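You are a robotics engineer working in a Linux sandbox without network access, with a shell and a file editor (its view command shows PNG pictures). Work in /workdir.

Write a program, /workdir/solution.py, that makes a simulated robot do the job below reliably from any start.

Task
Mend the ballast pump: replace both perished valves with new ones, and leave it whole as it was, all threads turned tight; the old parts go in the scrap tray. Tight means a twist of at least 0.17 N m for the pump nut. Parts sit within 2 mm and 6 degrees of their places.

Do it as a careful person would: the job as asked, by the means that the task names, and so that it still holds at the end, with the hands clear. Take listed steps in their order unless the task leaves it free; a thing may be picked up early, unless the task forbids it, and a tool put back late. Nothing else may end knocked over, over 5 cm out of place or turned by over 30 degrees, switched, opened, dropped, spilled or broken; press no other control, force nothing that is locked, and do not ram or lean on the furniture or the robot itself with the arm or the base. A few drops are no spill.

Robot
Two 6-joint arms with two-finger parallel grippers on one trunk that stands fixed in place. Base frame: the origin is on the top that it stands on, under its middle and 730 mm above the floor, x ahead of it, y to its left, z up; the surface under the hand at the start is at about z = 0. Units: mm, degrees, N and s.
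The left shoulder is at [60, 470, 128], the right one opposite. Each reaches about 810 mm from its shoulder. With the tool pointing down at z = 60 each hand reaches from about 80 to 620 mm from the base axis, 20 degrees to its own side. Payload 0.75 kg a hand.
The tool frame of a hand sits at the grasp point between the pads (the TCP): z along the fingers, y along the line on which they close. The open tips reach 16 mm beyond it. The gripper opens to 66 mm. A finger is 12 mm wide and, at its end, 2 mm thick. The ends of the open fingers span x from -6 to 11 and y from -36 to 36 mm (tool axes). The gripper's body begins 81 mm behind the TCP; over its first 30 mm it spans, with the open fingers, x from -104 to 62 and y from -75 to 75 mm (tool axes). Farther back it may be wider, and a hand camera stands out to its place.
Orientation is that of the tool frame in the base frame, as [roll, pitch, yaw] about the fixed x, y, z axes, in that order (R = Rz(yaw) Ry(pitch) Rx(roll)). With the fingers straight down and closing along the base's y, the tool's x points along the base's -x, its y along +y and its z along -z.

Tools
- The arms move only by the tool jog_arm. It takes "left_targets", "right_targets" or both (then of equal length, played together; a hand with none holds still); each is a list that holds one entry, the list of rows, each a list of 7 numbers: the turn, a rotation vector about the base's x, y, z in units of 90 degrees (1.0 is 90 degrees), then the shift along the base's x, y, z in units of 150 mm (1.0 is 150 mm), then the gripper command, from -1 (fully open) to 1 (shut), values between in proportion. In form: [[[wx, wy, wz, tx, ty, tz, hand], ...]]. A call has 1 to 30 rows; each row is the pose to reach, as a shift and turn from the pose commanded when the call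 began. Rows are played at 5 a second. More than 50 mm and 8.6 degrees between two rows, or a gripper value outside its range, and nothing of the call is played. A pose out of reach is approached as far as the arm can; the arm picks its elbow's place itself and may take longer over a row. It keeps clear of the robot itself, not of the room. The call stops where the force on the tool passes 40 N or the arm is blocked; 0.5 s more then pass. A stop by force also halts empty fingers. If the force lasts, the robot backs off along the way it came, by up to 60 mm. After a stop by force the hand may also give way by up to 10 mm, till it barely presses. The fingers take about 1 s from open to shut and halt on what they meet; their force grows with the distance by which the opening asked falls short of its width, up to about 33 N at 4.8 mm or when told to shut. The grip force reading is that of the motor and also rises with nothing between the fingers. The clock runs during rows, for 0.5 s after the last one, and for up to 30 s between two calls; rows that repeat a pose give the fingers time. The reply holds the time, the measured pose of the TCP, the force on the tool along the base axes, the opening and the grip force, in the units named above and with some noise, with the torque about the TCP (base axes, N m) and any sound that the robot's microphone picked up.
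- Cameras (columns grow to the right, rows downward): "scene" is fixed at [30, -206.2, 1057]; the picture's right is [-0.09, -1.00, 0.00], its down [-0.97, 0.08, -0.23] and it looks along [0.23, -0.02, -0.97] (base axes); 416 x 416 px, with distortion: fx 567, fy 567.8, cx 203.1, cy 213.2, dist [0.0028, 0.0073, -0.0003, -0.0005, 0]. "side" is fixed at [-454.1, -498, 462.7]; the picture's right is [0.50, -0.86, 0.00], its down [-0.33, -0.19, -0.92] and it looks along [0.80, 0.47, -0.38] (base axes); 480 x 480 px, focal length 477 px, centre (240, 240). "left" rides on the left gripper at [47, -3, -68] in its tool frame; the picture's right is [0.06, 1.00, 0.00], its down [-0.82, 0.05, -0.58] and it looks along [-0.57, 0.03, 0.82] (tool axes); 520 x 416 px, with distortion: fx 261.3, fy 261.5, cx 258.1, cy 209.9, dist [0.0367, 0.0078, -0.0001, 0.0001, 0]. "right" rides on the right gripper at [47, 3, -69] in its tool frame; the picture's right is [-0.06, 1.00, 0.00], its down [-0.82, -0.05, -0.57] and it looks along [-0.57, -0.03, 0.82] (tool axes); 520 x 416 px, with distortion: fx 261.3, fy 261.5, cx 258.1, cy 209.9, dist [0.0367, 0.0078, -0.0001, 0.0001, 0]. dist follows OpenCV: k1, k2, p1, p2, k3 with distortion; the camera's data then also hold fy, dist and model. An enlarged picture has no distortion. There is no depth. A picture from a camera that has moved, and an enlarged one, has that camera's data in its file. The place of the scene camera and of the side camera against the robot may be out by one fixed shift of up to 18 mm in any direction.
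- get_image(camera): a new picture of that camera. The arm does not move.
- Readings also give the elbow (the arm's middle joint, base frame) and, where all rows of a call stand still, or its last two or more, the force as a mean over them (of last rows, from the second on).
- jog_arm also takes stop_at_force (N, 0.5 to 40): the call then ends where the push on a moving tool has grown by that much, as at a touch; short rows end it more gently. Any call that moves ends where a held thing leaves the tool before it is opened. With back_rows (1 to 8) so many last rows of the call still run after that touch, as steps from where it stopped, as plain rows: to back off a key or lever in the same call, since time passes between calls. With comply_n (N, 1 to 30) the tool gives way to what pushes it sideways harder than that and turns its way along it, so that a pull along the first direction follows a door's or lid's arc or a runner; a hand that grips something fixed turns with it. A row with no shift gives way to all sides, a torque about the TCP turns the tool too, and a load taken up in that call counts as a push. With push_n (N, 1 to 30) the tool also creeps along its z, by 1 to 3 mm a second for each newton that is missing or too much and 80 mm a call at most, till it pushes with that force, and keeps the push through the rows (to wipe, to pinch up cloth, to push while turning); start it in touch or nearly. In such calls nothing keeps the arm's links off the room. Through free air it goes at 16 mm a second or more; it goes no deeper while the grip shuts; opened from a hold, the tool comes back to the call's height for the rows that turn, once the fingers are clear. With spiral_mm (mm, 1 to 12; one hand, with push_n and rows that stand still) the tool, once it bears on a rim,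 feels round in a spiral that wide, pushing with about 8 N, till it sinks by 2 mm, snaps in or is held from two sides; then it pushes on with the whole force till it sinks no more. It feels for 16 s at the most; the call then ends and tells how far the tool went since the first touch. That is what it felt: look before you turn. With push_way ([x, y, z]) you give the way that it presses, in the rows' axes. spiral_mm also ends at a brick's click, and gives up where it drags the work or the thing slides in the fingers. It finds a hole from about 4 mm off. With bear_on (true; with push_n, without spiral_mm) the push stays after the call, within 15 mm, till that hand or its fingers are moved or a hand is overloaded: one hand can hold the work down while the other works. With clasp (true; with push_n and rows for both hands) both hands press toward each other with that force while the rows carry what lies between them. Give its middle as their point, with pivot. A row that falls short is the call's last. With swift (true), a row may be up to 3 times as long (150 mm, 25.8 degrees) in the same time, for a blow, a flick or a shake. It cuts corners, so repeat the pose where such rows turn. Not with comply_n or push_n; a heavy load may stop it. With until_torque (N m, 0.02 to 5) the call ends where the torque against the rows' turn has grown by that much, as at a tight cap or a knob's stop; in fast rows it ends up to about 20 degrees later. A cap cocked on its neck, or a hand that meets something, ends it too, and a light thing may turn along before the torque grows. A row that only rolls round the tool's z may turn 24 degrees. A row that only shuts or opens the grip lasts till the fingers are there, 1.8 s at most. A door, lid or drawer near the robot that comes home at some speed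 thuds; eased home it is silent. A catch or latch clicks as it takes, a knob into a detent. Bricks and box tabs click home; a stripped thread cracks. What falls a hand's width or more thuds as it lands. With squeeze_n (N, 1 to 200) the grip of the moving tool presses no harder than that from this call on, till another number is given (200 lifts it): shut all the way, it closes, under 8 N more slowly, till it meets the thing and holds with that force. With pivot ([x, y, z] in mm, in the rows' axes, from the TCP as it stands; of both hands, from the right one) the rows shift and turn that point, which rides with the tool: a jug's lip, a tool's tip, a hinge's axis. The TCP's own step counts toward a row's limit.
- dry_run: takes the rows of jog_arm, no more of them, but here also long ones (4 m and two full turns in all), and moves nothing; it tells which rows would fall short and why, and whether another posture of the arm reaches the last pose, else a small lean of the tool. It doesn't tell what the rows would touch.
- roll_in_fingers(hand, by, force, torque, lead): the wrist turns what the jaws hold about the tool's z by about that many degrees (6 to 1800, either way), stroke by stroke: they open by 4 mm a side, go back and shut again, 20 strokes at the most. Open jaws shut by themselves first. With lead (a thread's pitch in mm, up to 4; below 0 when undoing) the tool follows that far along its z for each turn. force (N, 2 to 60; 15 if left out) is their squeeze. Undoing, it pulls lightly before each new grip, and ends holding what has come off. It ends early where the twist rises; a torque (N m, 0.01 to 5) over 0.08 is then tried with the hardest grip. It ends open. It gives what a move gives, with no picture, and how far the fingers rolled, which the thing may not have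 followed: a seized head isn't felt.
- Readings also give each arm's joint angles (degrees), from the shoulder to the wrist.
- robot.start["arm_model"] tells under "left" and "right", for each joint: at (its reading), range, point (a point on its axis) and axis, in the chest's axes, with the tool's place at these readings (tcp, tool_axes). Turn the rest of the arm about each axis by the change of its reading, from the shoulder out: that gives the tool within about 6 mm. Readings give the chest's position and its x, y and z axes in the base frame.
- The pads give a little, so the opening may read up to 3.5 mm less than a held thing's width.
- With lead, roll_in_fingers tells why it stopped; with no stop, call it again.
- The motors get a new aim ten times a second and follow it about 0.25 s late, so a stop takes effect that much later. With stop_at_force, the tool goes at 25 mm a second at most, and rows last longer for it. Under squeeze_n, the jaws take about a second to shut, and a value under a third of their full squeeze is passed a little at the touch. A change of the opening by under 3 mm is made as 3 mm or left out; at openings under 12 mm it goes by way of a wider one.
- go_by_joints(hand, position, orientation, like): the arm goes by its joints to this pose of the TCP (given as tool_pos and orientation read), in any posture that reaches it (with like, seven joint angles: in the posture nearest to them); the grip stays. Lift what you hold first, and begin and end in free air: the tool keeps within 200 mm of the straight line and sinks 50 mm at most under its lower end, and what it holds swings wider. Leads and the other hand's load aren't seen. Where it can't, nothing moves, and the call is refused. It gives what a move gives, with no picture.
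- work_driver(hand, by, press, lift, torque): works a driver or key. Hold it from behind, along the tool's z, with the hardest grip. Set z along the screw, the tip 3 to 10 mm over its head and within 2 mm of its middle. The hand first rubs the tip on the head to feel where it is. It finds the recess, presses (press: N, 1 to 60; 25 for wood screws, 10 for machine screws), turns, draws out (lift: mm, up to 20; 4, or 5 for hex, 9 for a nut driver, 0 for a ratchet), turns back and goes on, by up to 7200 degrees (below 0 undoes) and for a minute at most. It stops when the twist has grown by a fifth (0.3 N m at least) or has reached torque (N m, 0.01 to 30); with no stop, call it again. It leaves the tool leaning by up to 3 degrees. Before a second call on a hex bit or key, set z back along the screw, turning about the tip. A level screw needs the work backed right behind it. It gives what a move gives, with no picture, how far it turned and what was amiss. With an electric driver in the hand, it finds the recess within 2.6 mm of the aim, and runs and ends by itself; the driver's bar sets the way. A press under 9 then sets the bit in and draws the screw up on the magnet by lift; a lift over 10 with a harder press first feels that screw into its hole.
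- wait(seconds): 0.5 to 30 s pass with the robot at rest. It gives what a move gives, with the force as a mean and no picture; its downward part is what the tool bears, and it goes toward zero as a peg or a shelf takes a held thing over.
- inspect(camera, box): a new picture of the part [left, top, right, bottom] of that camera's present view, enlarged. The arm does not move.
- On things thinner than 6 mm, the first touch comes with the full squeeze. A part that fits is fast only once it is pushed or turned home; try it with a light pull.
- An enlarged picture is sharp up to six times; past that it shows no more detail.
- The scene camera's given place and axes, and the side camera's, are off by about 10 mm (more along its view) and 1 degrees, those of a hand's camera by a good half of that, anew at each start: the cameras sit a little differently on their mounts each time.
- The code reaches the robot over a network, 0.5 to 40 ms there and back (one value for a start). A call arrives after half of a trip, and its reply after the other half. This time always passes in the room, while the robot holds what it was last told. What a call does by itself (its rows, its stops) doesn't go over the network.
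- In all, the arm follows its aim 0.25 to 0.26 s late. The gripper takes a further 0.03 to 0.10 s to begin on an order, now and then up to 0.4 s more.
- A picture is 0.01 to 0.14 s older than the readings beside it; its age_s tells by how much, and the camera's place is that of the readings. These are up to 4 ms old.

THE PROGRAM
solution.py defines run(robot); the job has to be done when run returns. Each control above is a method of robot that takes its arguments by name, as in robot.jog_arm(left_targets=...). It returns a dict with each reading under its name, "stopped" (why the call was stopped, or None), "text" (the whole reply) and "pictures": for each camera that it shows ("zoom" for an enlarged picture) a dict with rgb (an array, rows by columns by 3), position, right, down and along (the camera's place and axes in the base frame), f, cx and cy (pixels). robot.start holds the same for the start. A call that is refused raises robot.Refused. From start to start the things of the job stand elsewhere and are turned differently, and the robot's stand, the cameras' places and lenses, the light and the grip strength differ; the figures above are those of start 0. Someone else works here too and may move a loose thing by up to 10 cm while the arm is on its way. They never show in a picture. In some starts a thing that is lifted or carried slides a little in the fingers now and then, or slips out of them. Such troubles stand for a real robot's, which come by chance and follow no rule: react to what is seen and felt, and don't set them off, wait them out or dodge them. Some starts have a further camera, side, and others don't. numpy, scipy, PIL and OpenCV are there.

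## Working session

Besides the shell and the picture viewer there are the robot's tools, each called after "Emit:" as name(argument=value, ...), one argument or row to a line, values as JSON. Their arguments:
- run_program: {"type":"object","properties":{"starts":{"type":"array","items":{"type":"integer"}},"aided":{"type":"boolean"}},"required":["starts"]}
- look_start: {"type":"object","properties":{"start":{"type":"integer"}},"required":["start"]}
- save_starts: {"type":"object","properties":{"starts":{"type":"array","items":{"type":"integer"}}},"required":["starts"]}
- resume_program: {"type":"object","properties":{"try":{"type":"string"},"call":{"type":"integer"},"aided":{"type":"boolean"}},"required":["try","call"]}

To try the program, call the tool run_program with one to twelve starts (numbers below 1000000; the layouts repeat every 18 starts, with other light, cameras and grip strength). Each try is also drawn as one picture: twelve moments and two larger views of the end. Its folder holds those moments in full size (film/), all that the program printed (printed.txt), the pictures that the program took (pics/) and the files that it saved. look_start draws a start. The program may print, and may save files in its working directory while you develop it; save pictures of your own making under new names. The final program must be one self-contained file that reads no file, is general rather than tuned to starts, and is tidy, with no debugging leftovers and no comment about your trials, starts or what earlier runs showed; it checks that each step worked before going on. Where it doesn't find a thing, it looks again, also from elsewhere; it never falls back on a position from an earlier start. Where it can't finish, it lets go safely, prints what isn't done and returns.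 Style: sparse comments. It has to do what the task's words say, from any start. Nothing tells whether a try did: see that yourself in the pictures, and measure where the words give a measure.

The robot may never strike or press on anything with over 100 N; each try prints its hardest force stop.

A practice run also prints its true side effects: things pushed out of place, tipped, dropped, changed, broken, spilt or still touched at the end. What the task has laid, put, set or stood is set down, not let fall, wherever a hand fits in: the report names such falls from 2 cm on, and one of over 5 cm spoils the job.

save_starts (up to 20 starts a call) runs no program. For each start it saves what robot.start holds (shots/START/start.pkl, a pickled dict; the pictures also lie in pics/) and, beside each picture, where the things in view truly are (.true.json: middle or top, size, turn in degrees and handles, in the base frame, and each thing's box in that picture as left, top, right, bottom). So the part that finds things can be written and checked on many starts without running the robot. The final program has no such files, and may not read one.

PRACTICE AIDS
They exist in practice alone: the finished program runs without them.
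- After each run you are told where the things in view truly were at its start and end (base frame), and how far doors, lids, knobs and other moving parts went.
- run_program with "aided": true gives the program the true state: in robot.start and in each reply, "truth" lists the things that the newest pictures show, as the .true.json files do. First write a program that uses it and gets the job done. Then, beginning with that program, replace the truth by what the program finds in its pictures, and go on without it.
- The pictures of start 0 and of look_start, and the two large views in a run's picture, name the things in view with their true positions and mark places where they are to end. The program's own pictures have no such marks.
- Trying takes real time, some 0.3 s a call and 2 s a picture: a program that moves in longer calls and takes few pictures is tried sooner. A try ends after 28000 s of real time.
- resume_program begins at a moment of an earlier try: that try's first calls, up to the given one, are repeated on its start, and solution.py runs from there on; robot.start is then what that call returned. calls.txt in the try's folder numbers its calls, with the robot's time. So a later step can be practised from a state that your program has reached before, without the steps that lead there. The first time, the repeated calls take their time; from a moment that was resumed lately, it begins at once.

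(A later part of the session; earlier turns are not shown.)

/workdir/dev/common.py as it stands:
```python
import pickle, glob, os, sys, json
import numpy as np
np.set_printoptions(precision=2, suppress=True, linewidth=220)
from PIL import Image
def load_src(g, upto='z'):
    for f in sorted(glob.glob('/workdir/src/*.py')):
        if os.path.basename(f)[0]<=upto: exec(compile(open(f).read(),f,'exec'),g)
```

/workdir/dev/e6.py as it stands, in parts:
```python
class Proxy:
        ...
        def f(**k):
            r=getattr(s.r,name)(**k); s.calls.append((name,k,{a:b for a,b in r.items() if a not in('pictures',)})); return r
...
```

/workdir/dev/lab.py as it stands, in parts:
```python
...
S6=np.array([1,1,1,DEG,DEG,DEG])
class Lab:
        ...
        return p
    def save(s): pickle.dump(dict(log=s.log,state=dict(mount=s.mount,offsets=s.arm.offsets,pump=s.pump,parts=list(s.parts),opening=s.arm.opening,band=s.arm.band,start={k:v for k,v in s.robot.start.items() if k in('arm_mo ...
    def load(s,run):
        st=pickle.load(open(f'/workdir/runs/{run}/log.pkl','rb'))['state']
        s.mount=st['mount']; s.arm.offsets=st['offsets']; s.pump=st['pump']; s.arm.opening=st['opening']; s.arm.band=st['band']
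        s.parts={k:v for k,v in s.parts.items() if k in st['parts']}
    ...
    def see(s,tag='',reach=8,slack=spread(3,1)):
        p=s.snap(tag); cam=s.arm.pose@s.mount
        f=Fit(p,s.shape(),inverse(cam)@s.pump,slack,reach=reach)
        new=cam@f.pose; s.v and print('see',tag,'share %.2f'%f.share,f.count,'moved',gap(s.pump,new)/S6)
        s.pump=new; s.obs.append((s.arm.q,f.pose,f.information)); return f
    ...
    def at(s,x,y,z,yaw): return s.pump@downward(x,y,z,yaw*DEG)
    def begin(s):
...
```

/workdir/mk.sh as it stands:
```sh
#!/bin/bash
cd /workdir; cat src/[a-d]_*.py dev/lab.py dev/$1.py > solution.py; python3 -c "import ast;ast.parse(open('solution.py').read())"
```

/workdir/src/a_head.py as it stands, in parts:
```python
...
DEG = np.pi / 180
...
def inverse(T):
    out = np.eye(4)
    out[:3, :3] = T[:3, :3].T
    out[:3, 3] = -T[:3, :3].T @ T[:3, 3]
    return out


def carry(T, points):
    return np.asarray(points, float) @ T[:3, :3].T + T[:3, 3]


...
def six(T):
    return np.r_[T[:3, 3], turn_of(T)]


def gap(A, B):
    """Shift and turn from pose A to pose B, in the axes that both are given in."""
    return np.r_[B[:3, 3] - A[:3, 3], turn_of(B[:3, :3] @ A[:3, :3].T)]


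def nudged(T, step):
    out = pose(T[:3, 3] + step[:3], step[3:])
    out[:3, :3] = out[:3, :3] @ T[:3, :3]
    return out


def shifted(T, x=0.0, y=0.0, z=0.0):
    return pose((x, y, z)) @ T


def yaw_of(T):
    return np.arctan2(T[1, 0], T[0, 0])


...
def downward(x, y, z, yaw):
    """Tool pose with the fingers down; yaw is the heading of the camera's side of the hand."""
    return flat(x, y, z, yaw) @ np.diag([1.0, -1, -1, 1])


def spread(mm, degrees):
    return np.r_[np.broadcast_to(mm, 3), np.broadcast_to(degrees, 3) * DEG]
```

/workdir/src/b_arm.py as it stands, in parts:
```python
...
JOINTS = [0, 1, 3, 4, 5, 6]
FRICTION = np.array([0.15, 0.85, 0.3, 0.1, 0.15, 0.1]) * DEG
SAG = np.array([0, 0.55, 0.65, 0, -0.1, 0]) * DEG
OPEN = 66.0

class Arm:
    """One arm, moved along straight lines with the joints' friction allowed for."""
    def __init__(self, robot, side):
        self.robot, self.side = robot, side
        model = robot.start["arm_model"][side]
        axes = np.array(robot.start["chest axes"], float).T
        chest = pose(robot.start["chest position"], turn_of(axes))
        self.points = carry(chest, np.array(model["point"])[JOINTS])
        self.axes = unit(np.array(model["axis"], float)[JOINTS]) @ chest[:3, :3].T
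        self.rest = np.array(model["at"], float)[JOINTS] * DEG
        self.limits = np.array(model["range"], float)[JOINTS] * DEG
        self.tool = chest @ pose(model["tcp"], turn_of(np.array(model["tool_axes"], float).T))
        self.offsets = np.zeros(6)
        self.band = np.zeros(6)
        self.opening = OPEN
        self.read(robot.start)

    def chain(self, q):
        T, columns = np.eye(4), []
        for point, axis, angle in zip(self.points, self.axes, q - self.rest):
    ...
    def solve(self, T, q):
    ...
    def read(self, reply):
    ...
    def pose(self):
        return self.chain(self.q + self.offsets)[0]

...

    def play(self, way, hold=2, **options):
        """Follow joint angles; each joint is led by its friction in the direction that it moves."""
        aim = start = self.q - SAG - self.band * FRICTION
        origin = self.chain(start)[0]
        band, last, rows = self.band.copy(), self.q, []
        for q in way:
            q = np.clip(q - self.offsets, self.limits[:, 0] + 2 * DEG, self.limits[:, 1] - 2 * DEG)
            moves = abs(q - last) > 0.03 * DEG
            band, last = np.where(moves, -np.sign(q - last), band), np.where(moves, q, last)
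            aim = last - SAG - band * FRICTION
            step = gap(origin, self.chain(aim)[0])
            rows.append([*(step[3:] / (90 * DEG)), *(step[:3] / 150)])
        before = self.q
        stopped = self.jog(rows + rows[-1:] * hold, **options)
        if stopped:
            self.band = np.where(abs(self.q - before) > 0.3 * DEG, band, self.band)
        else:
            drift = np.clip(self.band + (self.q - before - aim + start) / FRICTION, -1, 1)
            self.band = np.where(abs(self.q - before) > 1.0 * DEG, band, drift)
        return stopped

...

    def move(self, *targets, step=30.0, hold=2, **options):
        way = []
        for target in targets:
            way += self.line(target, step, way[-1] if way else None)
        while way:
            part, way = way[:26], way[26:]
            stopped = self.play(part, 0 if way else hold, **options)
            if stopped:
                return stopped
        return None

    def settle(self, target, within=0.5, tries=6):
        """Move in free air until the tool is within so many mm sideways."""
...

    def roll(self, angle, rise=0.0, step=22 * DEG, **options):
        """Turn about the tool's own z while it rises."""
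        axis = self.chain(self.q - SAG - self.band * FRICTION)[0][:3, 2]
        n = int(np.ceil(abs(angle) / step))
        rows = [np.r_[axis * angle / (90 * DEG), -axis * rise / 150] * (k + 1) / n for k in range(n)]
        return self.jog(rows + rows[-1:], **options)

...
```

View /tmp/m.png

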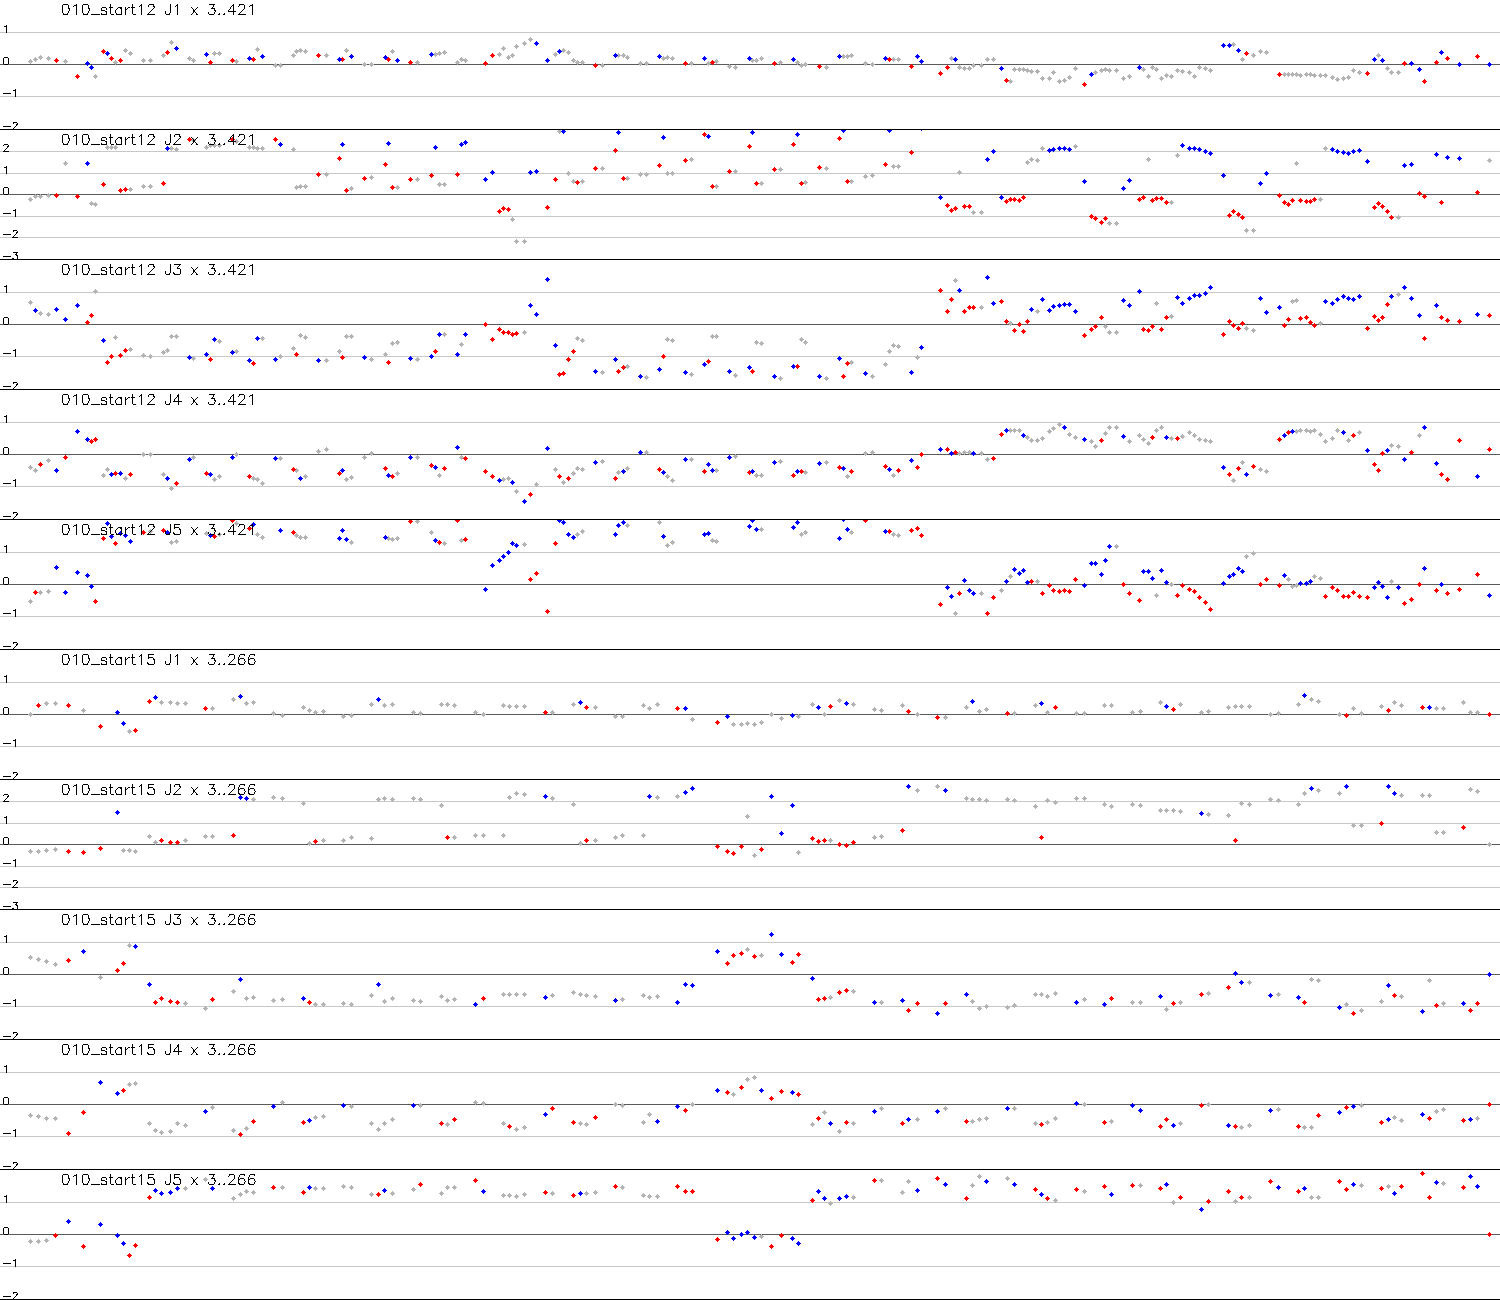

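```bash
cd /workdir && python3 - <<'E'
import pickle
for i in range(18):
    s=pickle.load(open(f'shots/{i}/start.pkl','rb')); print(i,s['right_tool_pos'],s['right_orientation'],s['left_tool_pos'],s['left_orientation'])
s=pickle.load(open(f'shots/12/start.pkl','rb')); print(s['arm_model']['right'])
E
cat > dev/an6.py <<'E'
import sys; sys.path.insert(0,'/workdir/dev')
from common import *
load_src(globals(),'d')
from scipy.optimize import least_squares
def data(run):
    calls=pickle.load(open(f'/workdir/runs/{run}/calls.pkl','rb')); n=run.split('start')[1]
    class R: start=pickle.load(open(f'/workdir/shots/{n}/start.pkl','rb'))
    a=Arm(R,'right'); C=a.chain(a.q)[0]; out=[]; q0=a.q.copy()
    for name,k,r in calls:
        if name!='jog_arm': continue
        C=nudged(C,np.r_[np.array(k['right_targets'][0][-1][3:6])*150,np.array(k['right_targets'][0][-1][:3])*90*DEG]); p=a.q.copy(); a.read(r)
        if r['stopped']: break
        T,J=a.chain(a.q); out.append((a.q.copy(),a.q-p,C,T,J,a.width,a.squeeze))
    return a,out
for run in sys.argv[1:]:
    a,D=data(run); D=[d for d in D if d[6]<5]
    q=np.array([d[0] for d in D]); dq=np.array([d[1] for d in D]); s=np.sign(dq)*(abs(dq)>.25*DEG)
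    def lag(x): return np.array([np.linalg.solve(d[4],gap(pose(x[:3])@d[2]@pose(turn=x[3:6]*DEG),d[3])) for d in D])/DEG
    def res(x,show=False):
        L=lag(x); out=[]
        for j in range(6):
            m=s[:,j]!=0; A=np.c_[np.ones(len(q)),-s[:,j],q[:,1]-q[:,1].mean(),q[:,2]-q[:,2].mean(),np.cos(q[:,5]),np.sin(q[:,5])][m][:,:NF]
            c=np.linalg.lstsq(np.vstack([A,np.eye(NF)[2:]*.3]),np.r_[L[m,j],np.zeros(NF-2)],rcond=None)[0]; r=L[m,j]-A@c; out.append(r)
            if show: print(' J',j+1,m.sum(),c,'rms %.2f'%r.std())
        return np.concatenate(out+[x[:3]/20])
    for NF in (4,6):
        x=least_squares(res,np.zeros(6),loss='soft_l1',f_scale=.2).x; print(run,NF,x); res(x,True)
E
cd dev; python3 an6.py 010_start12 010_start15
```

```text
0 [349.4, -450.2, 337.8] [-179.8, -0.4, -179.9] [300.2, 470.0, 326.6] [179.9, -0.3, -179.9]
1 [391.2, -418.6, 258.7] [-179.9, -0.4, -179.9] [396.5, 469.8, 254.3] [179.9, -0.5, -179.9]
2 [354.3, -288.5, 258.4] [-179.8, -0.3, -179.9] [396.2, 469.6, 254.2] [179.9, -0.6, -179.9]
3 [286.1, -361.8, 289.1] [-179.7, -0.3, -180.0] [396.8, 469.7, 283.5] [179.9, -0.6, -179.9]
4 [287.5, -305.0, 336.3] [-179.6, -0.3, 180.0] [300.6, 469.6, 326.1] [-180.0, -0.4, -179.9]
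5 [295.5, -349.2, 301.6] [-179.7, -0.5, -180.0] [397.1, 469.9, 297.4] [179.9, -0.6, -179.9]
6 [402.4, -345.9, 257.8] [-179.8, -0.6, -179.9] [396.7, 470.4, 252.5] [-179.9, -0.6, -180.0]
7 [332.7, -398.0, 313.6] [-179.7, -0.3, -179.9] [300.0, 470.1, 309.5] [180.0, -0.4, -179.8]
8 [257.1, -368.4, 362.9] [-179.8, -0.3, -179.9] [299.9, 470.1, 326.5] [179.9, -0.3, 179.8]
9 [327.4, -369.1, 324.6] [-179.7, -0.5, -179.9] [300.4, 469.9, 321.5] [179.9, -0.3, 179.8]
10 [354.1, -383.3, 258.5] [-179.9, -0.5, -179.9] [395.9, 470.5, 253.0] [179.9, -0.6, 179.9]
11 [286.0, -305.3, 318.7] [-179.7, -0.4, -179.9] [300.0, 469.7, 315.1] [-180.0, -0.4, -179.9]
12 [319.4, -361.4, 258.8] [-179.8, -0.4, 180.0] [396.5, 470.4, 252.6] [-179.9, -0.6, -180.0]
13 [373.7, -363.8, 258.2] [-179.7, -0.4, -179.9] [396.1, 470.8, 254.4] [-179.9, -0.4, -179.9]
14 [304.0, -409.4, 344.3] [-180.0, -0.4, -179.8] [300.3, 470.0, 326.0] [179.9, -0.4, -179.9]
15 [289.2, -377.2, 259.5] [-180.0, -0.3, -179.9] [396.3, 470.9, 254.3] [180.0, -0.6, -180.0]
16 [327.6, -357.9, 335.3] [-179.9, -0.5, -179.8] [300.4, 470.6, 326.2] [180.0, -0.4, 180.0]
17 [316.6, -320.0, 258.5] [-179.7, -0.5, -179.9] [349.4, 60.7, 255.8] [179.3, -0.5, 179.9]
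{'at': [22.76, -14.27, 0.0, 99.49, -0.05, 95.27, 22.66], 'range': [[-175.0, 175.0], [-104.0, 70.0], [0.0, 0.0], [2.0, 178.0], [-175.0, 175.0], [-105.0, 126.0], [-175.0, 175.0]], 'point': [[60.0, -470.0, -48.0], [60.0, -470.0, 0.0], [60.0, -470.0, 0.0], [45.0, -476.3, 305.5], [228.8, -399.2, 322.1], [320.7, -360.6, 330.5], [319.9, -361.1, 225.7]], 'axis': [[0.0, 0.0, 1.0], [-0.3868, 0.9221, 0.0], [0.0, 0.0, 0.0], [-0.3868, 0.9221, 0.0], [0.9189, 0.3855, 0.0833], [-0.3868, 0.9222, -0.0009], [-0.0075, -0.0042, -1.0]], 'slides': [False, False, False, False, False, False, False], 'tcp': [319.3, -361.5, 130.7], 'tool_axes': [[-1.0, -0.0008, 0.0068], [-0.0009, 1.0, -0.0041], [-0.0067, -0.0042, -1.0]]}
010_start12 4 [ 0.21  0.39  1.03 -0.3  -0.76  4.14]
 J 1 34 [ 0.02  0.08 -0.11  0.06] rms 0.11
 J 2 70 [ 1.14  0.91  1.44 -0.28] rms 0.54
 J 3 72 [-0.01  0.24 -0.07  0.25] rms 0.27
 J 4 51 [-0.06  0.01 -0.33 -0.2 ] rms 0.14
 J 5 81 [ 0.53  0.09  0.22 -0.02] rms 0.27
 J 6 69 [-4.18  0.09  0.01  0.07] rms 0.20
010_start12 6 [ 0.02  0.13  0.95 -0.69 -1.18 -0.98]
 J 1 34 [-0.    0.07  0.05  0.09  0.22 -0.26] rms 0.10
 J 2 70 [ 1.14  0.86  1.27 -0.3   0.14  0.52] rms 0.50
 J 3 72 [-0.1   0.24 -0.02  0.42 -0.36 -0.39] rms 0.27
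 J 4 51 [-0.    0.02 -0.26 -0.18 -0.44  0.51] rms 0.12
 J 5 81 [ 0.58  0.08  0.05 -0.18  0.5   0.34] rms 0.24
 J 6 69 [ 0.88  0.06 -0.03 -0.07  0.32 -0.41] rms 0.18
010_start15 4 [ 0.68 -0.98  3.43 -0.25 -0.69 -2.63]
 J 1 19 [ 0.2   0.09 -0.14  0.11] rms 0.11
 J 2 28 [1.28 1.07 0.89 0.69] rms 0.33
 J 3 33 [ 0.27  0.16 -0.87 -0.41] rms 0.24
 J 4 22 [-0.03  0.    0.11  0.13] rms 0.11
 J 5 35 [-0.    0.03  0.17 -0.17] rms 0.14
 J 6 41 [ 2.75  0.08 -0.16 -0.07] rms 0.18
010_start15 6 [ 0.16 -1.23  2.68 -0.2  -0.53 -2.89]
 J 1 19 [ 0.13  0.09 -0.32  0.04 -0.08  0.1 ] rms 0.10
 J 2 28 [ 1.32  1.07  1.15  0.81 -0.01  0.2 ] rms 0.32
 J 3 33 [ 0.04  0.16 -0.35  0.05  0.24  0.21] rms 0.23
 J 4 22 [-0.01  0.   -0.01  0.08  0.03 -0.25] rms 0.10
 J 5 35 [ 0.17  0.03  0.26 -0.16 -0.19 -0.02] rms 0.14
 J 6 41 [ 3.03  0.05 -0.02  0.03  0.01 -0.02] rms 0.17
```

```bash
cd /workdir && df -h /workdir | tail -1; du -sh runs; python3 - <<'E'
from PIL import Image
import numpy as np
def crop(i,box,s,g=1.0):
    im=Image.open(f'/tmp/p/{i:02d}.png').crop(box); a=(np.asarray(im)/255.)**g*255
    return Image.fromarray(a.astype(np.uint8)).resize((im.width*s,im.height*s),Image.BICUBIC)
C=[crop(44,(40,160,160,280),4,.7),crop(44,(150,130,350,250),4,.6),crop(35,(200,250,300,400),4,.7),crop(36,(200,190,300,290),4,.6),crop(27,(200,260,300,350),4),crop(28,(200,260,300,310),4),crop(19,(200,230,300,310),4),crop(20,(200,230,300,310),4),crop(9,(190,115,300,215),4,.7),crop(38,(5,100,105,180),4),crop(7,(200,95,300,185),4,.8)]
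W=Image.new('RGB',(1750,1150),'white'); x=y=h=0
for c in C:
    if x+c.width>1750: x=0;y+=h+5;h=0
    W.paste(c,(x,y)); x+=c.width+5; h=max(h,c.height)
W2=Image.new('RGB',(1750,y+h),'white'); x=y=h=0
for c in C:
    if x+c.width>1750: x=0;y+=h+5;h=0
    W2.paste(c,(x,y)); x+=c.width+5; h=max(h,c.height)
W2.save('/tmp/m.png')
E
```

```text
/dev/vda        252G  1.9G   80G   3% /
419M	runs
```

View /tmp/m.png

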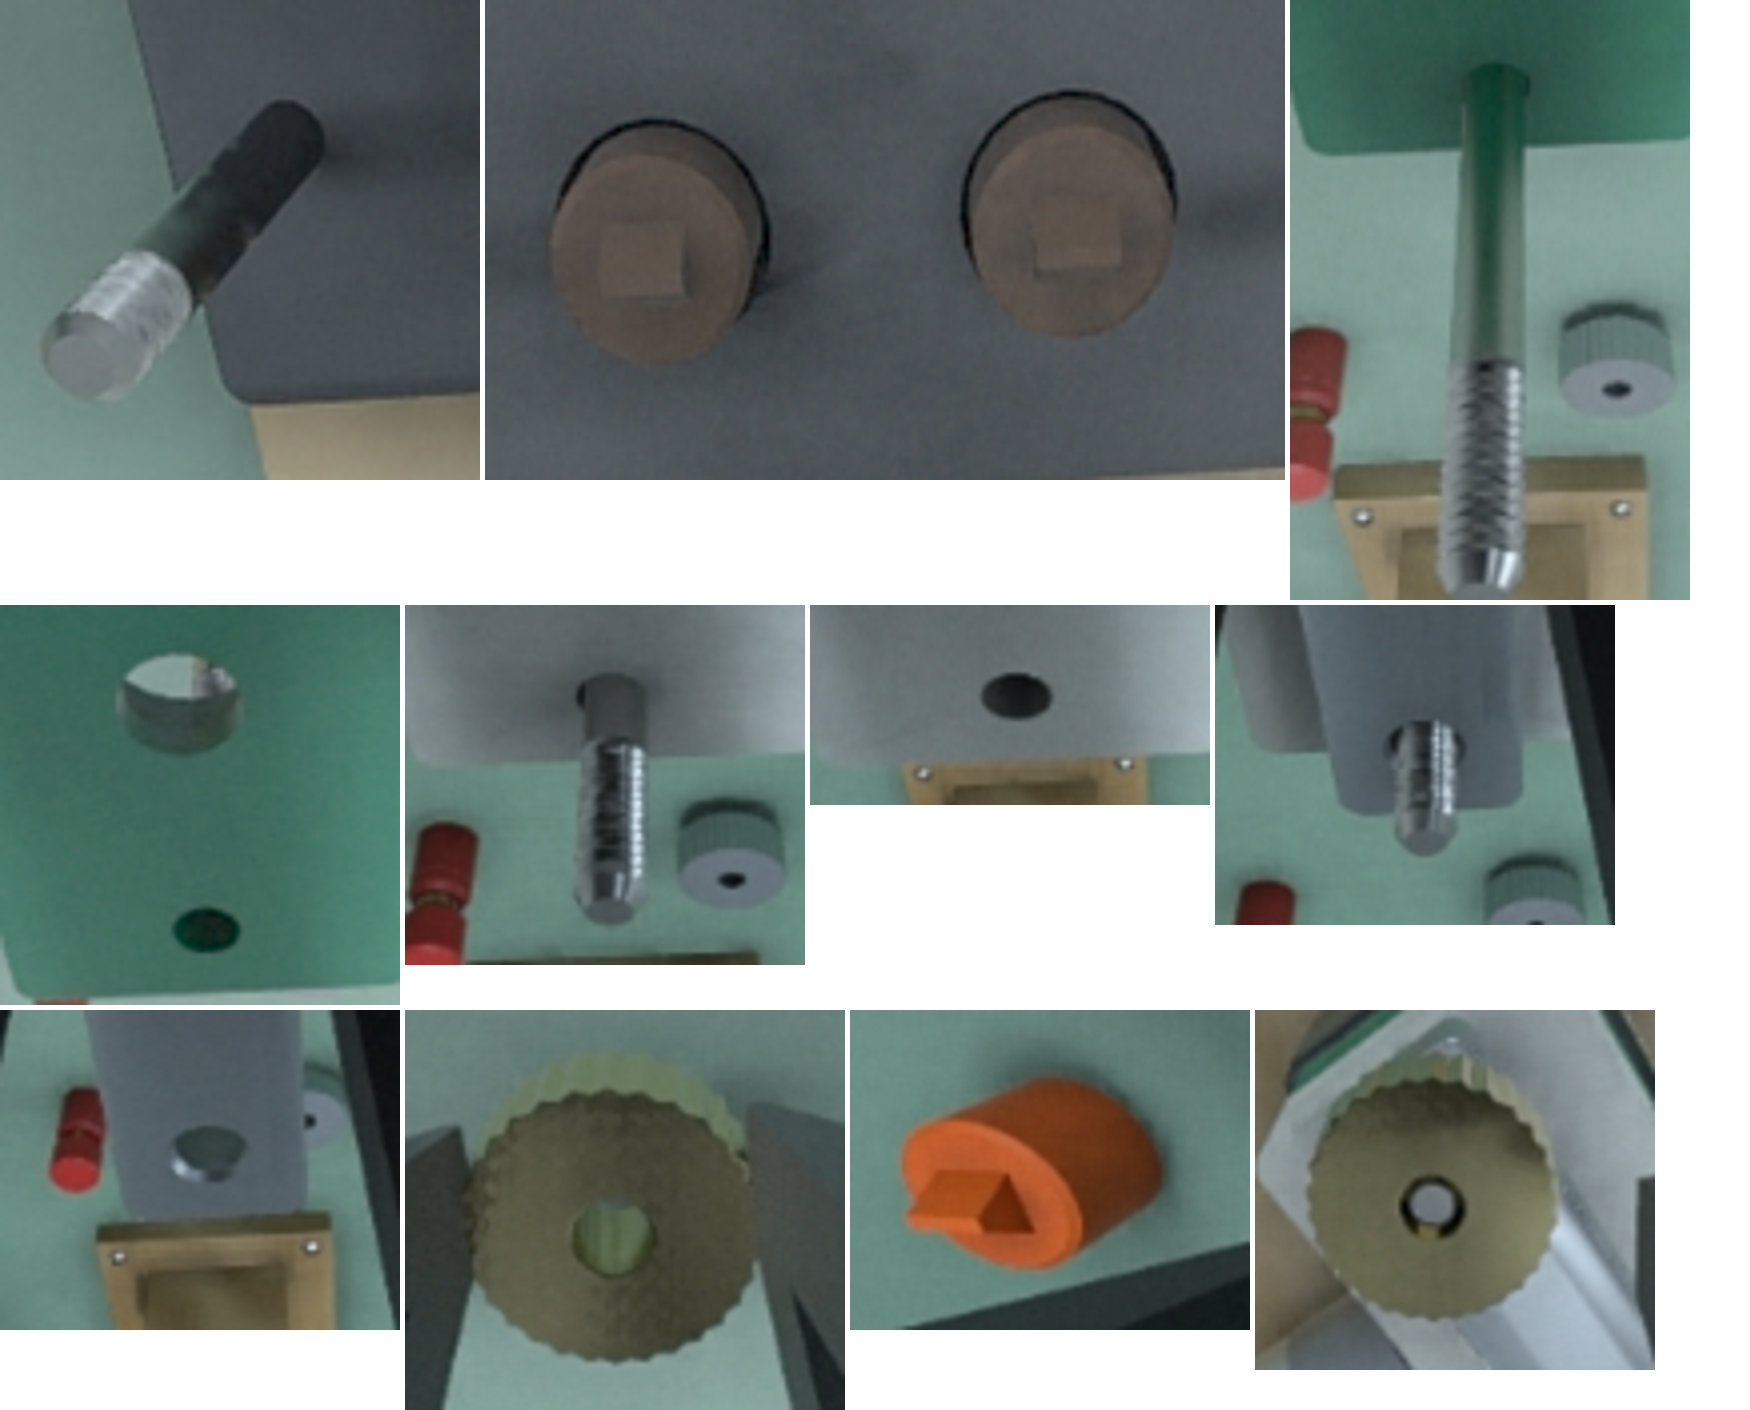

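```bash
cd /workdir && cp -r src src_v1 && python3 - <<'E'
s=open('src/b_arm.py').read()
s=s.replace('''FRICTION = np.array([0.15, 0.85, 0.3, 0.1, 0.15, 0.1]) * DEG
SAG = np.array([0, 0.55, 0.65, 0, -0.1, 0]) * DEG
''','''FRICTION = np.array([0.12, 0.95, 0.28, 0.04, 0.08, 0.08]) * DEG
LEAN = pose(turn=np.array([0.0, 0.0, 0]) * DEG)
''')
s=s.replace('''        self.band = np.zeros(6)
        self.opening = OPEN
        self.read(robot.start)
''','''        self.opening = OPEN
        self.read(robot.start)
        self.aim = self.solve(downward(*self.pose[:3, 3], yaw_of(self.pose)) @ LEAN, self.q)
        self.sag = self.q - self.aim
''')
a=s.index('    def play('); b=s.index('    def move(')
s=s[:a]+'''    def play(self, way, hold=2, free=True, **options):
        """Follow joint angles; each joint is led by its friction in the direction that it moves."""
        aim, last, sense, aims = self.aim, self.q, np.zeros(6), []
        for q in way:
            q = np.clip(q - self.offsets, self.limits[:, 0] + 2 * DEG, self.limits[:, 1] - 2 * DEG)
            moves = abs(q - last) > 0.03 * DEG
            sense, last = np.where(moves, np.sign(q - last), sense), np.where(moves, q, last)
            aim = np.where(moves, q - self.sag + sense * FRICTION, aim)
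            aims.append(aim)
        before = self.q
        stopped = self.jog(aims + aims[-1:] * hold, **options)
        if free and hold and not stopped:
            lag = self.q - self.aim
            slid = (self.q - before) * sense > 0.15 * DEG
            self.sag = np.where(slid, lag + sense * FRICTION, np.clip(self.sag, lag - FRICTION, lag + FRICTION))
        return stopped

    def jog(self, aims, **options):
        origin, grip = self.chain(self.aim)[0], 1 - 2 * self.opening / OPEN
        steps = [gap(origin, self.chain(aim)[0]) for aim in aims]
        rows = [[*map(float, step[3:] / (90 * DEG)), *map(float, step[:3] / 150), grip] for step in steps]
        self.read(self.robot.jog_arm(**{f"{self.side}_targets": [rows]}, **options))
        stopped = self.reply["stopped"]
        self.aim = self.solve(self.chain(self.q)[0] @ LEAN, self.q) if stopped else aims[-1]
        return stopped

'''+s[b:]
a=s.index('    def roll(')
s=s[:a]+'''    def roll(self, angle, step=22 * DEG, **options):
        """Turn the last joint alone, to this angle."""
        change = np.r_[np.zeros(5), angle - self.q[5]]
        n = int(np.ceil(abs(change[5]) / step))
        return self.jog([self.aim + change * min(k + 1, n) / n for k in range(n + 1)], **options)

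    def grip(self, opening, **options):
        self.opening = float(np.clip(opening, 0, OPEN))
        self.jog([self.aim] * 3, **options)
        return self.width
'''
open('src/b_arm.py','w').write(s)
s=open('dev/lab.py').read()
s=s.replace("band=s.arm.band,","aim=s.arm.aim,sag=s.arm.sag,").replace("; s.arm.band=st['band']","")
open('dev/lab.py','w').write(s)
E
cat > dev/e7.py <<'E'
def run(robot):
    s=Lab(robot); a=s.arm; out=[]
    s.begin()
    for y,z in ((-45,150),(45,200)):
        a.move(s.at(0,y,z,-120)); a.settle(s.at(0,y,z,-120),1)
        for j in (160,80,0,-80,-160,-80,0,80,160,-160,160):
            a.roll(j*DEG); f=s.see('r',slack=spread(3,1)); out.append((y,a.q,a.aim,f.pose,f.information,f.count,a.moment))
            print(j,(a.q-a.aim)/DEG,a.pose[:3,3],a.moment)
    errs=[]
    rng=np.random.default_rng(0)
    for k in range(24):
        T=s.at(*(rng.normal(size=2)*[.5,1.5,4][k%3]),150,-90); 
        if k==0: a.move(T)
        e=[]
        for i in range(3): a.move(T); e.append(gap(a.pose,T)/S6)
        errs.append(e)
    print('\n'*40); print(np.sqrt((np.array(errs)**2).mean(0)))
    pickle.dump((out,errs,s.mount,a.offsets),open('out.pkl','wb')); s.save()
E
./mk.sh e7
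```

```text
(no output)
```

Emit:
run_program(
  starts=[14,15],
  aided=true,
)

```text
start 14: the program ran to its end; ended at 160 s after 136 calls; force stops 0; side effects: none; picture: runs/011_start14/film.png
truly, at the start (base frame, mm): new valve middle [150.0, -49.0, 12.0], turned -178.0 degrees; new valve middle [322.0, -277.0, 12.0], turned -178.0 degrees; valve plate middle [220.0, -100.0, 52.0], turned -90.0 degrees; pump head middle [212.0, -100.0, 70.0], turned -90.0 degrees; clamp bar middle [220.0, -100.0, 86.0], turned -90.0 degrees; pump nut middle [220.0, -55.0, 96.0], turned -90.0 degrees; pump nut middle [220.0, -145.0, 96.0], turned -90.0 degrees; scrap tray top [240.0, -296.0, 4.0], turned 79.0 degrees; large gear middle [240.0, 446.0, 38.0], turned -90.0 degrees; large gear middle [240.0, 524.0, 38.0], turned -90.0 degrees; gear holder middle [240.0, 485.0, 10.0], turned -90.0 degrees; leaflet middle [467.0, -282.0, 133.0], turned -87.0 degrees; scrap tray middle [240.0, -296.0, 11.0], turned -101.0 degrees; bearing bar middle [360.0, 290.0, 17.0], turned -90.0 degrees; beacon mast middle [272.0, -607.0, 31.0], turned -90.0 degrees; bar rest middle [360.0, 310.0, 7.0], turned -90.0 degrees
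truly, at the end (base frame, mm): new valve middle [150.0, -49.0, 12.0], turned -178.0 degrees; new valve middle [322.0, -277.0, 12.0], turned -178.0 degrees; valve plate middle [220.0, -100.0, 52.0], turned -90.0 degrees; pump head middle [212.0, -100.0, 70.0], turned -90.0 degrees; clamp bar middle [220.0, -100.0, 86.0], turned -90.0 degrees; pump nut middle [220.0, -55.0, 96.0], turned -90.0 degrees; pump nut middle [220.0, -145.0, 96.0], turned -90.0 degrees; scrap tray top [240.0, -296.0, 4.0], turned 79.0 degrees; drive joint middle [275.0, 95.0, 15.0], turned -90.0 degrees; gearbox nut middle [207.0, 95.0, 7.0], turned -90.0 degrees; gearbox nut middle [145.0, 95.0, 7.0], turned -90.0 degrees; scrap tray middle [240.0, -296.0, 11.0], turned -101.0 degrees; drive joint middle [330.0, 95.0, 15.0], turned -90.0 degrees; large gear middle [240.0, 446.0, 38.0], turned -90.0 degrees; leaflet middle [467.0, -282.0, 133.0], turned -87.0 degrees; large gear middle [240.0, 524.0, 38.0], turned -90.0 degrees
mount [ 11.75  -3.32 -11.61   0.02  -0.16   0.55] 0.9632352941176471
160 [ 0.22 -0.03  0.29 -0.23  0.49 -0.04] [ 233.85 -150.54  148.7 ] [ 0.16 -0.07  0.02]
80 [ 0.21 -0.05  0.32 -0.13  0.09  0.55] [ 234.34 -149.21  148.73] [-0.18  0.1  -0.06]
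0 [ 0.03 -0.04  0.31  0.16  0.26  0.47] [ 234.16 -149.6   148.65] [ 0.16 -0.1  -0.05]
-80 [-0.02  0.03  0.24  0.32  0.65  0.19] [ 233.34 -150.44  148.58] [ 0.15 -0.09 -0.04]
-160 [ 0.21  0.1   0.09 -0.03  0.96  0.79] [ 232.97 -150.77  148.91] [ 0.16 -0.06 -0.02]
-80 [ 0.19  0.08  0.13  0.21  0.76 -0.02] [ 232.56 -149.85  148.79] [-0.09  0.05  0.04]
0 [0.11 0.1  0.1  0.1  0.47 0.1 ] [ 234.05 -149.19  148.84] [-0.13  0.2   0.03]
80 [ 0.11  0.09  0.21 -0.14  0.08 -0.  ] [ 235.23 -148.97  148.33] [-0.16  0.16  0.02]
160 [ 0.26  0.13  0.15 -0.25  0.68 -0.08] [ 233.69 -150.35  148.36] [ 0.   -0.08  0.  ]
-160 [ 0.25  0.19 -0.02 -0.07  0.99  0.51] [ 233.08 -150.27  148.9 ] [ 0.1   0.01 -0.03]
160 [ 0.34  0.21  0.09 -0.26  0.67  0.12] [ 233.47 -149.84  148.19] [-0.11 -0.01  0.05]
160 [ 0.34  1.83 -0.12 -0.34  0.44  0.31] [234.11 -64.33 200.69] [ 0.07 -0.05  0.04]
80 [ 0.33  1.79 -0.02 -0.21  0.49  0.61] [233.61 -64.61 200.44] [-0.2   0.07  0.02]
0 [ 0.18  1.62  0.37  0.04 -0.06  0.5 ] [233.99 -64.28 199.72] [ 0.09 -0.02 -0.04]
-80 [0.04 1.6  0.16 0.29 0.74 0.23] [233.19 -66.29 200.99] [ 0.18 -0.02 -0.04]
-160 [ 0.22  1.54 -0.39 -0.15  0.97  0.5 ] [233.72 -65.58 204.25] [ 0.02 -0.06 -0.01]
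-80 [ 0.14  1.55 -0.63  0.22  0.82 -0.18] [233.61 -63.9  205.5 ] [-0.2   0.03  0.05]
0 [0.15 1.52 0.07 0.24 0.17 0.11] [233.59 -63.95 202.08] [-0.19  0.1   0.03]
80 [ 0.2   1.5   0.05 -0.21  0.08  0.06] [234.82 -64.26 202.29] [0.   0.03 0.06]
160 [ 0.37  1.43  0.03 -0.41  0.69  0.25] [233.31 -66.05 202.93] [ 0.09 -0.07  0.  ]
-160 [ 0.17  1.4  -0.14  0.03  0.88  0.54] [233.23 -66.14 204.13] [-0.21  0.12  0.01]
160 [ 0.19  1.37  0.1  -0.12  0.54 -0.07] [233.8  -66.03 203.08] [ 0.2  -0.13  0.01]









































[[0.81 0.68 1.24 0.17 0.13 0.17]
 [0.84 0.78 1.19 0.2  0.12 0.18]
 [0.66 0.73 1.18 0.24 0.14 0.16]]

start 15: the program ran to its end; ended at 160 s after 137 calls; force stops 0; side effects: none; picture: runs/011_start15/film.png
truly, at the start (base frame, mm): new valve middle [166.0, -310.0, 12.0], turned 33.0 degrees; new valve middle [155.0, -146.0, 12.0], turned -2.0 degrees; valve plate middle [320.0, -150.0, 52.0], turned -90.0 degrees; pump head middle [312.0, -150.0, 70.0], turned -90.0 degrees; clamp bar middle [320.0, -150.0, 86.0], turned -90.0 degrees; pump nut middle [320.0, -105.0, 96.0], turned -90.0 degrees; pump nut middle [320.0, -195.0, 96.0], turned -90.0 degrees; scrap tray top [311.0, -301.0, 4.0], turned -17.0 degrees; large gear middle [340.0, 474.0, 38.0], turned -90.0 degrees; large gear middle [340.0, 396.0, 38.0], turned -90.0 degrees; gear holder middle [340.0, 435.0, 10.0], turned -90.0 degrees; scrap tray middle [311.0, -301.0, 11.0], turned 163.0 degrees; bar rest middle [460.0, 260.0, 7.0], turned -90.0 degrees; bearing bar middle [460.0, 240.0, 17.0], turned -90.0 degrees; bronze bush middle [235.0, 300.0, 8.0], turned -90.0 degrees; leaflet middle [639.0, 270.0, 133.0], turned -90.0 degrees
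truly, at the end (base frame, mm): new valve middle [166.0, -310.0, 12.0], turned 33.0 degrees; new valve middle [155.0, -146.0, 12.0], turned -2.0 degrees; valve plate middle [320.0, -150.0, 52.0], turned -90.0 degrees; pump head middle [312.0, -150.0, 70.0], turned -90.0 degrees; clamp bar middle [320.0, -150.0, 86.0], turned -90.0 degrees; pump nut middle [320.0, -105.0, 96.0], turned -90.0 degrees; pump nut middle [320.0, -195.0, 96.0], turned -90.0 degrees; scrap tray top [311.0, -301.0, 4.0], turned -17.0 degrees; scrap tray middle [311.0, -301.0, 11.0], turned 163.0 degrees; large gear middle [340.0, 474.0, 38.0], turned -90.0 degrees; drive joint middle [375.0, 45.0, 15.0], turned -90.0 degrees; gearbox nut middle [307.0, 45.0, 7.0], turned -90.0 degrees; leaflet middle [563.0, -182.0, 133.0], turned -86.0 degrees; large gear middle [340.0, 396.0, 38.0], turned -90.0 degrees; gearbox nut middle [245.0, 45.0, 7.0], turned -90.0 degrees; gear holder middle [340.0, 435.0, 10.0], turned -90.0 degrees
mount [ 0.03  0.37  4.42 -0.12  0.76  0.34] 0.9754901960784313
160 [ 0.13  0.08  0.01 -0.3   0.63  0.1 ] [ 318.68 -199.28  147.65] [-0.01  0.03  0.  ]
80 [ 0.2   0.11  0.01 -0.41  0.05  0.59] [ 320.16 -197.66  147.43] [-0.1   0.13  0.  ]
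0 [-0.1   0.09  0.11  0.23 -0.05 -0.05] [ 319.89 -197.47  147.05] [-0.1   0.05 -0.01]
-80 [-0.1   0.13  0.04  0.28  0.67  0.16] [ 318.12 -198.9   147.18] [-0.09 -0.02  0.  ]
-160 [ 0.05  0.35 -0.28 -0.16  1.12  0.45] [ 318.44 -199.39  147.37] [ 0.03 -0.05  0.02]
-80 [-0.1   0.35 -0.28  0.23  0.97 -0.63] [ 318.65 -198.59  147.37] [-0.12  0.03  0.  ]
0 [-0.12  0.37 -0.    0.24  0.16 -0.53] [ 319.9  -197.59  145.76] [-0.15  0.07  0.05]
80 [ 0.13  0.39  0.03 -0.34  0.27  0.26] [ 319.77 -198.37  145.54] [ 0.16 -0.08 -0.03]
160 [ 0.14  0.36 -0.09 -0.32  0.86  0.17] [ 318.49 -199.39  146.35] [ 0.06 -0.01 -0.01]
-160 [ 0.04  0.37 -0.19 -0.12  1.14  0.26] [ 318.08 -199.7   146.84] [ 0.13 -0.13  0.  ]
160 [ 0.22  0.42 -0.21 -0.31  0.76  0.25] [ 318.76 -198.4   146.54] [ 0.05 -0.01  0.01]
160 [ 0.05  1.93 -0.59 -0.27  1.16  0.07] [ 320.67 -110.83  207.1 ] [-0.12  0.13  0.05]
80 [ 0.17  1.87 -0.13 -0.45  0.35  0.4 ] [ 321.28 -109.63  205.19] [ 0.13 -0.11 -0.02]
0 [ 0.    1.82 -0.11  0.11  0.16 -0.03] [ 321.02 -108.63  205.41] [-0.16  0.05 -0.01]
-80 [-0.13  1.8  -0.28  0.38  0.78  0.02] [ 319.94 -110.02  206.5 ] [ 0.14 -0.14  0.  ]
-160 [ 0.01  1.77 -0.81 -0.09  1.27  0.33] [ 320.37 -110.49  209.45] [ 0.13 -0.02 -0.02]
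-80 [-0.18  1.76 -0.78  0.41  0.92 -0.58] [ 320.85 -109.29  209.37] [ 0.1  -0.15 -0.02]
0 [-0.17  1.71 -0.09  0.4   0.16 -0.3 ] [ 321.13 -109.02  206.19] [-0.11  0.14  0.05]
80 [ 0.09  1.7  -0.01 -0.32  0.28  0.1 ] [ 321.14 -110.02  205.87] [-0.1   0.17  0.04]
160 [ 0.2   1.67 -0.24 -0.5   0.86  0.14] [ 320.07 -111.02  207.3 ] [ 0.18 -0.06  0.06]
-160 [ 0.03  1.59 -0.63 -0.28  1.29  0.25] [ 320.26 -111.52  209.86] [ 0.2  -0.04 -0.01]
160 [ 0.08  1.57 -0.32 -0.31  0.84  0.08] [ 320.37 -111.    208.48] [ 0.17 -0.07 -0.01]









































[[0.75 0.59 0.87 0.12 0.12 0.15]
 [0.48 0.49 0.65 0.1  0.13 0.12]
 [0.54 0.34 0.54 0.1  0.12 0.16]]
```

```bash
cd /workdir && cat > dev/an7.py <<'E'
import sys; sys.path.insert(0,'/workdir/dev')
from common import *
load_src(globals(),'d')
from scipy.optimize import least_squares
for run in sys.argv[1:]:
    out,errs,mount,off=pickle.load(open(f'/workdir/runs/{run}/out.pkl','rb')); n=run.split('start')[1]
    class R: start=pickle.load(open(f'/workdir/shots/{n}/start.pkl','rb'))
    a=Arm(R,'right')
    for y in (-45,45):
        O=[o for o in out if o[0]==y]
        G=np.array([gap(a.chain(o[2])[0],a.chain(o[1])[0]) for o in O])/S6 if 0 else np.array([gap(a.chain(o[2])[0],a.chain(o[1])[0]) for o in O])/np.r_[1,1,1,DEG,DEG,DEG]
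        Rs=np.array([a.chain(o[2])[0][:2,:2] for o in O]); A=np.concatenate([Rs,np.tile(np.eye(2),(len(O),1,1))],2).reshape(-1,4)
        for name,b in (('shift',G[:,:2]),('turn',G[:,3:5])):
            c=np.linalg.lstsq(A,b.ravel(),rcond=None)[0]; print(run,y,name,c[:2],'rms',(A@c-b.ravel()).std().round(2))
        P=np.array([six(a.chain(o[1]+off)[0]@mount@o[3]) for o in O])/np.r_[1,1,1,DEG,DEG,DEG]
        Q=np.array([carry(a.chain(o[1]+off)[0]@mount@o[3],[0,y,96]) for o in O]); 
        c=np.linalg.lstsq(A,Q[:,:2].ravel(),rcond=None)[0]; print('   nut apparent: tool-fixed part',c[:2],'rms',(A@c-Q[:,:2].ravel()).std().round(2),'z',Q[:,2],[o[5] for o in O])
E
cd dev; python3 an7.py 011_start14 011_start15
```

```text
011_start14 -45 shift [-0.53  0.32] rms 0.43
011_start14 -45 turn [-0.22 -0.23] rms 0.09
   nut apparent: tool-fixed part [ 0.23 -0.05] rms 0.33 z [95.31 96.02 95.97 96.21 95.11 95.92 95.73 95.99 95.09 95.26 95.01] [113, 191, 267, 193, 132, 188, 270, 192, 113, 130, 113]
011_start14 45 shift [-0.44  0.32] rms 0.57
011_start14 45 turn [-0.13 -0.18] rms 0.18
   nut apparent: tool-fixed part [ 0.02 -0.16] rms 0.13 z [95.86 96.21 96.33 95.32 95.9  95.62 96.24 96.33 96.03 95.6  95.87] [223, 197, 115, 99, 150, 99, 113, 198, 222, 147, 217]
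011_start15 -45 shift [-0.63  0.36] rms 0.47
011_start15 -45 turn [-0.23 -0.35] rms 0.13
   nut apparent: tool-fixed part [-0.06 -0.23] rms 0.25 z [95.03 96.2  96.08 96.17 95.95 96.26 96.24 96.05 95.39 96.55 95.27] [74, 146, 186, 230, 139, 234, 189, 144, 69, 138, 70]
011_start15 45 shift [-0.68  0.24] rms 0.4
011_start15 45 turn [-0.16 -0.29] rms 0.15
   nut apparent: tool-fixed part [-0.15 -0.29] rms 0.13 z [95.49 96.56 96.62 96.42 96.07 96.46 96.67 96.5  95.74 95.86 95.77] [201, 162, 152, 124, 134, 120, 154, 165, 203, 130, 198]
```

```bash
cd /workdir && python3 - <<'E'
s=open('src/b_arm.py').read()
s=s.replace('LEAN = pose(turn=np.array([0.0, 0.0, 0]) * DEG)','LEAN = pose((-0.57, 0.31, 0), (-0.19 * DEG, -0.26 * DEG, 0))')
s=s.replace('''origin, grip = self.chain(self.aim)[0], 1 - 2 * self.opening / OPEN
        steps = [gap(origin, self.chain(aim)[0]) for aim in aims]
''','''origin, *poses = [self.chain(aim)[0] @ inverse(LEAN) for aim in (self.aim, *aims)]
        steps, grip = [gap(origin, T) for T in poses], 1 - 2 * self.opening / OPEN
''')
open('src/b_arm.py','w').write(s)
E
cat > dev/e8.py <<'E'
def run(robot):
    a=Arm(robot,'right'); out={}
    a.move(downward(250,-120,200,-90*DEG)); a.move(downward(250,-120,160,-90*DEG))
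    def series(name,f,n):
        Q=[]
        for k in range(n): f(k); Q.append(np.r_[(a.q-a.aim)/DEG,a.pose[:3,3],a.force])
        Q=np.array(Q); out[name]=Q; print(name,'sd',Q.std(0),'diff',np.diff(Q,axis=0).std(0)/1.414)
    print('\n'*30)
    series('z1',lambda k:a.jog([a.aim]),14)
    series('wait',lambda k:a.read(robot.wait(seconds=.5)),8)
    series('z8',lambda k:a.jog([a.aim]*8),10)
    def step(k):
        a.jog([a.solve(shifted(a.chain(a.aim)[0],z=-1),a.aim)])
    series('down1',step,14)
    R=[]
    for j in (160,80,0,-80,-160,0,160): a.roll(j*DEG); R.append(np.r_[(a.q-a.aim)/DEG,a.pose[:3,3]])
    print(np.array(R)); pickle.dump(out,open('out.pkl','wb'))
E
./mk.sh e8
```

```text
(no output)
```

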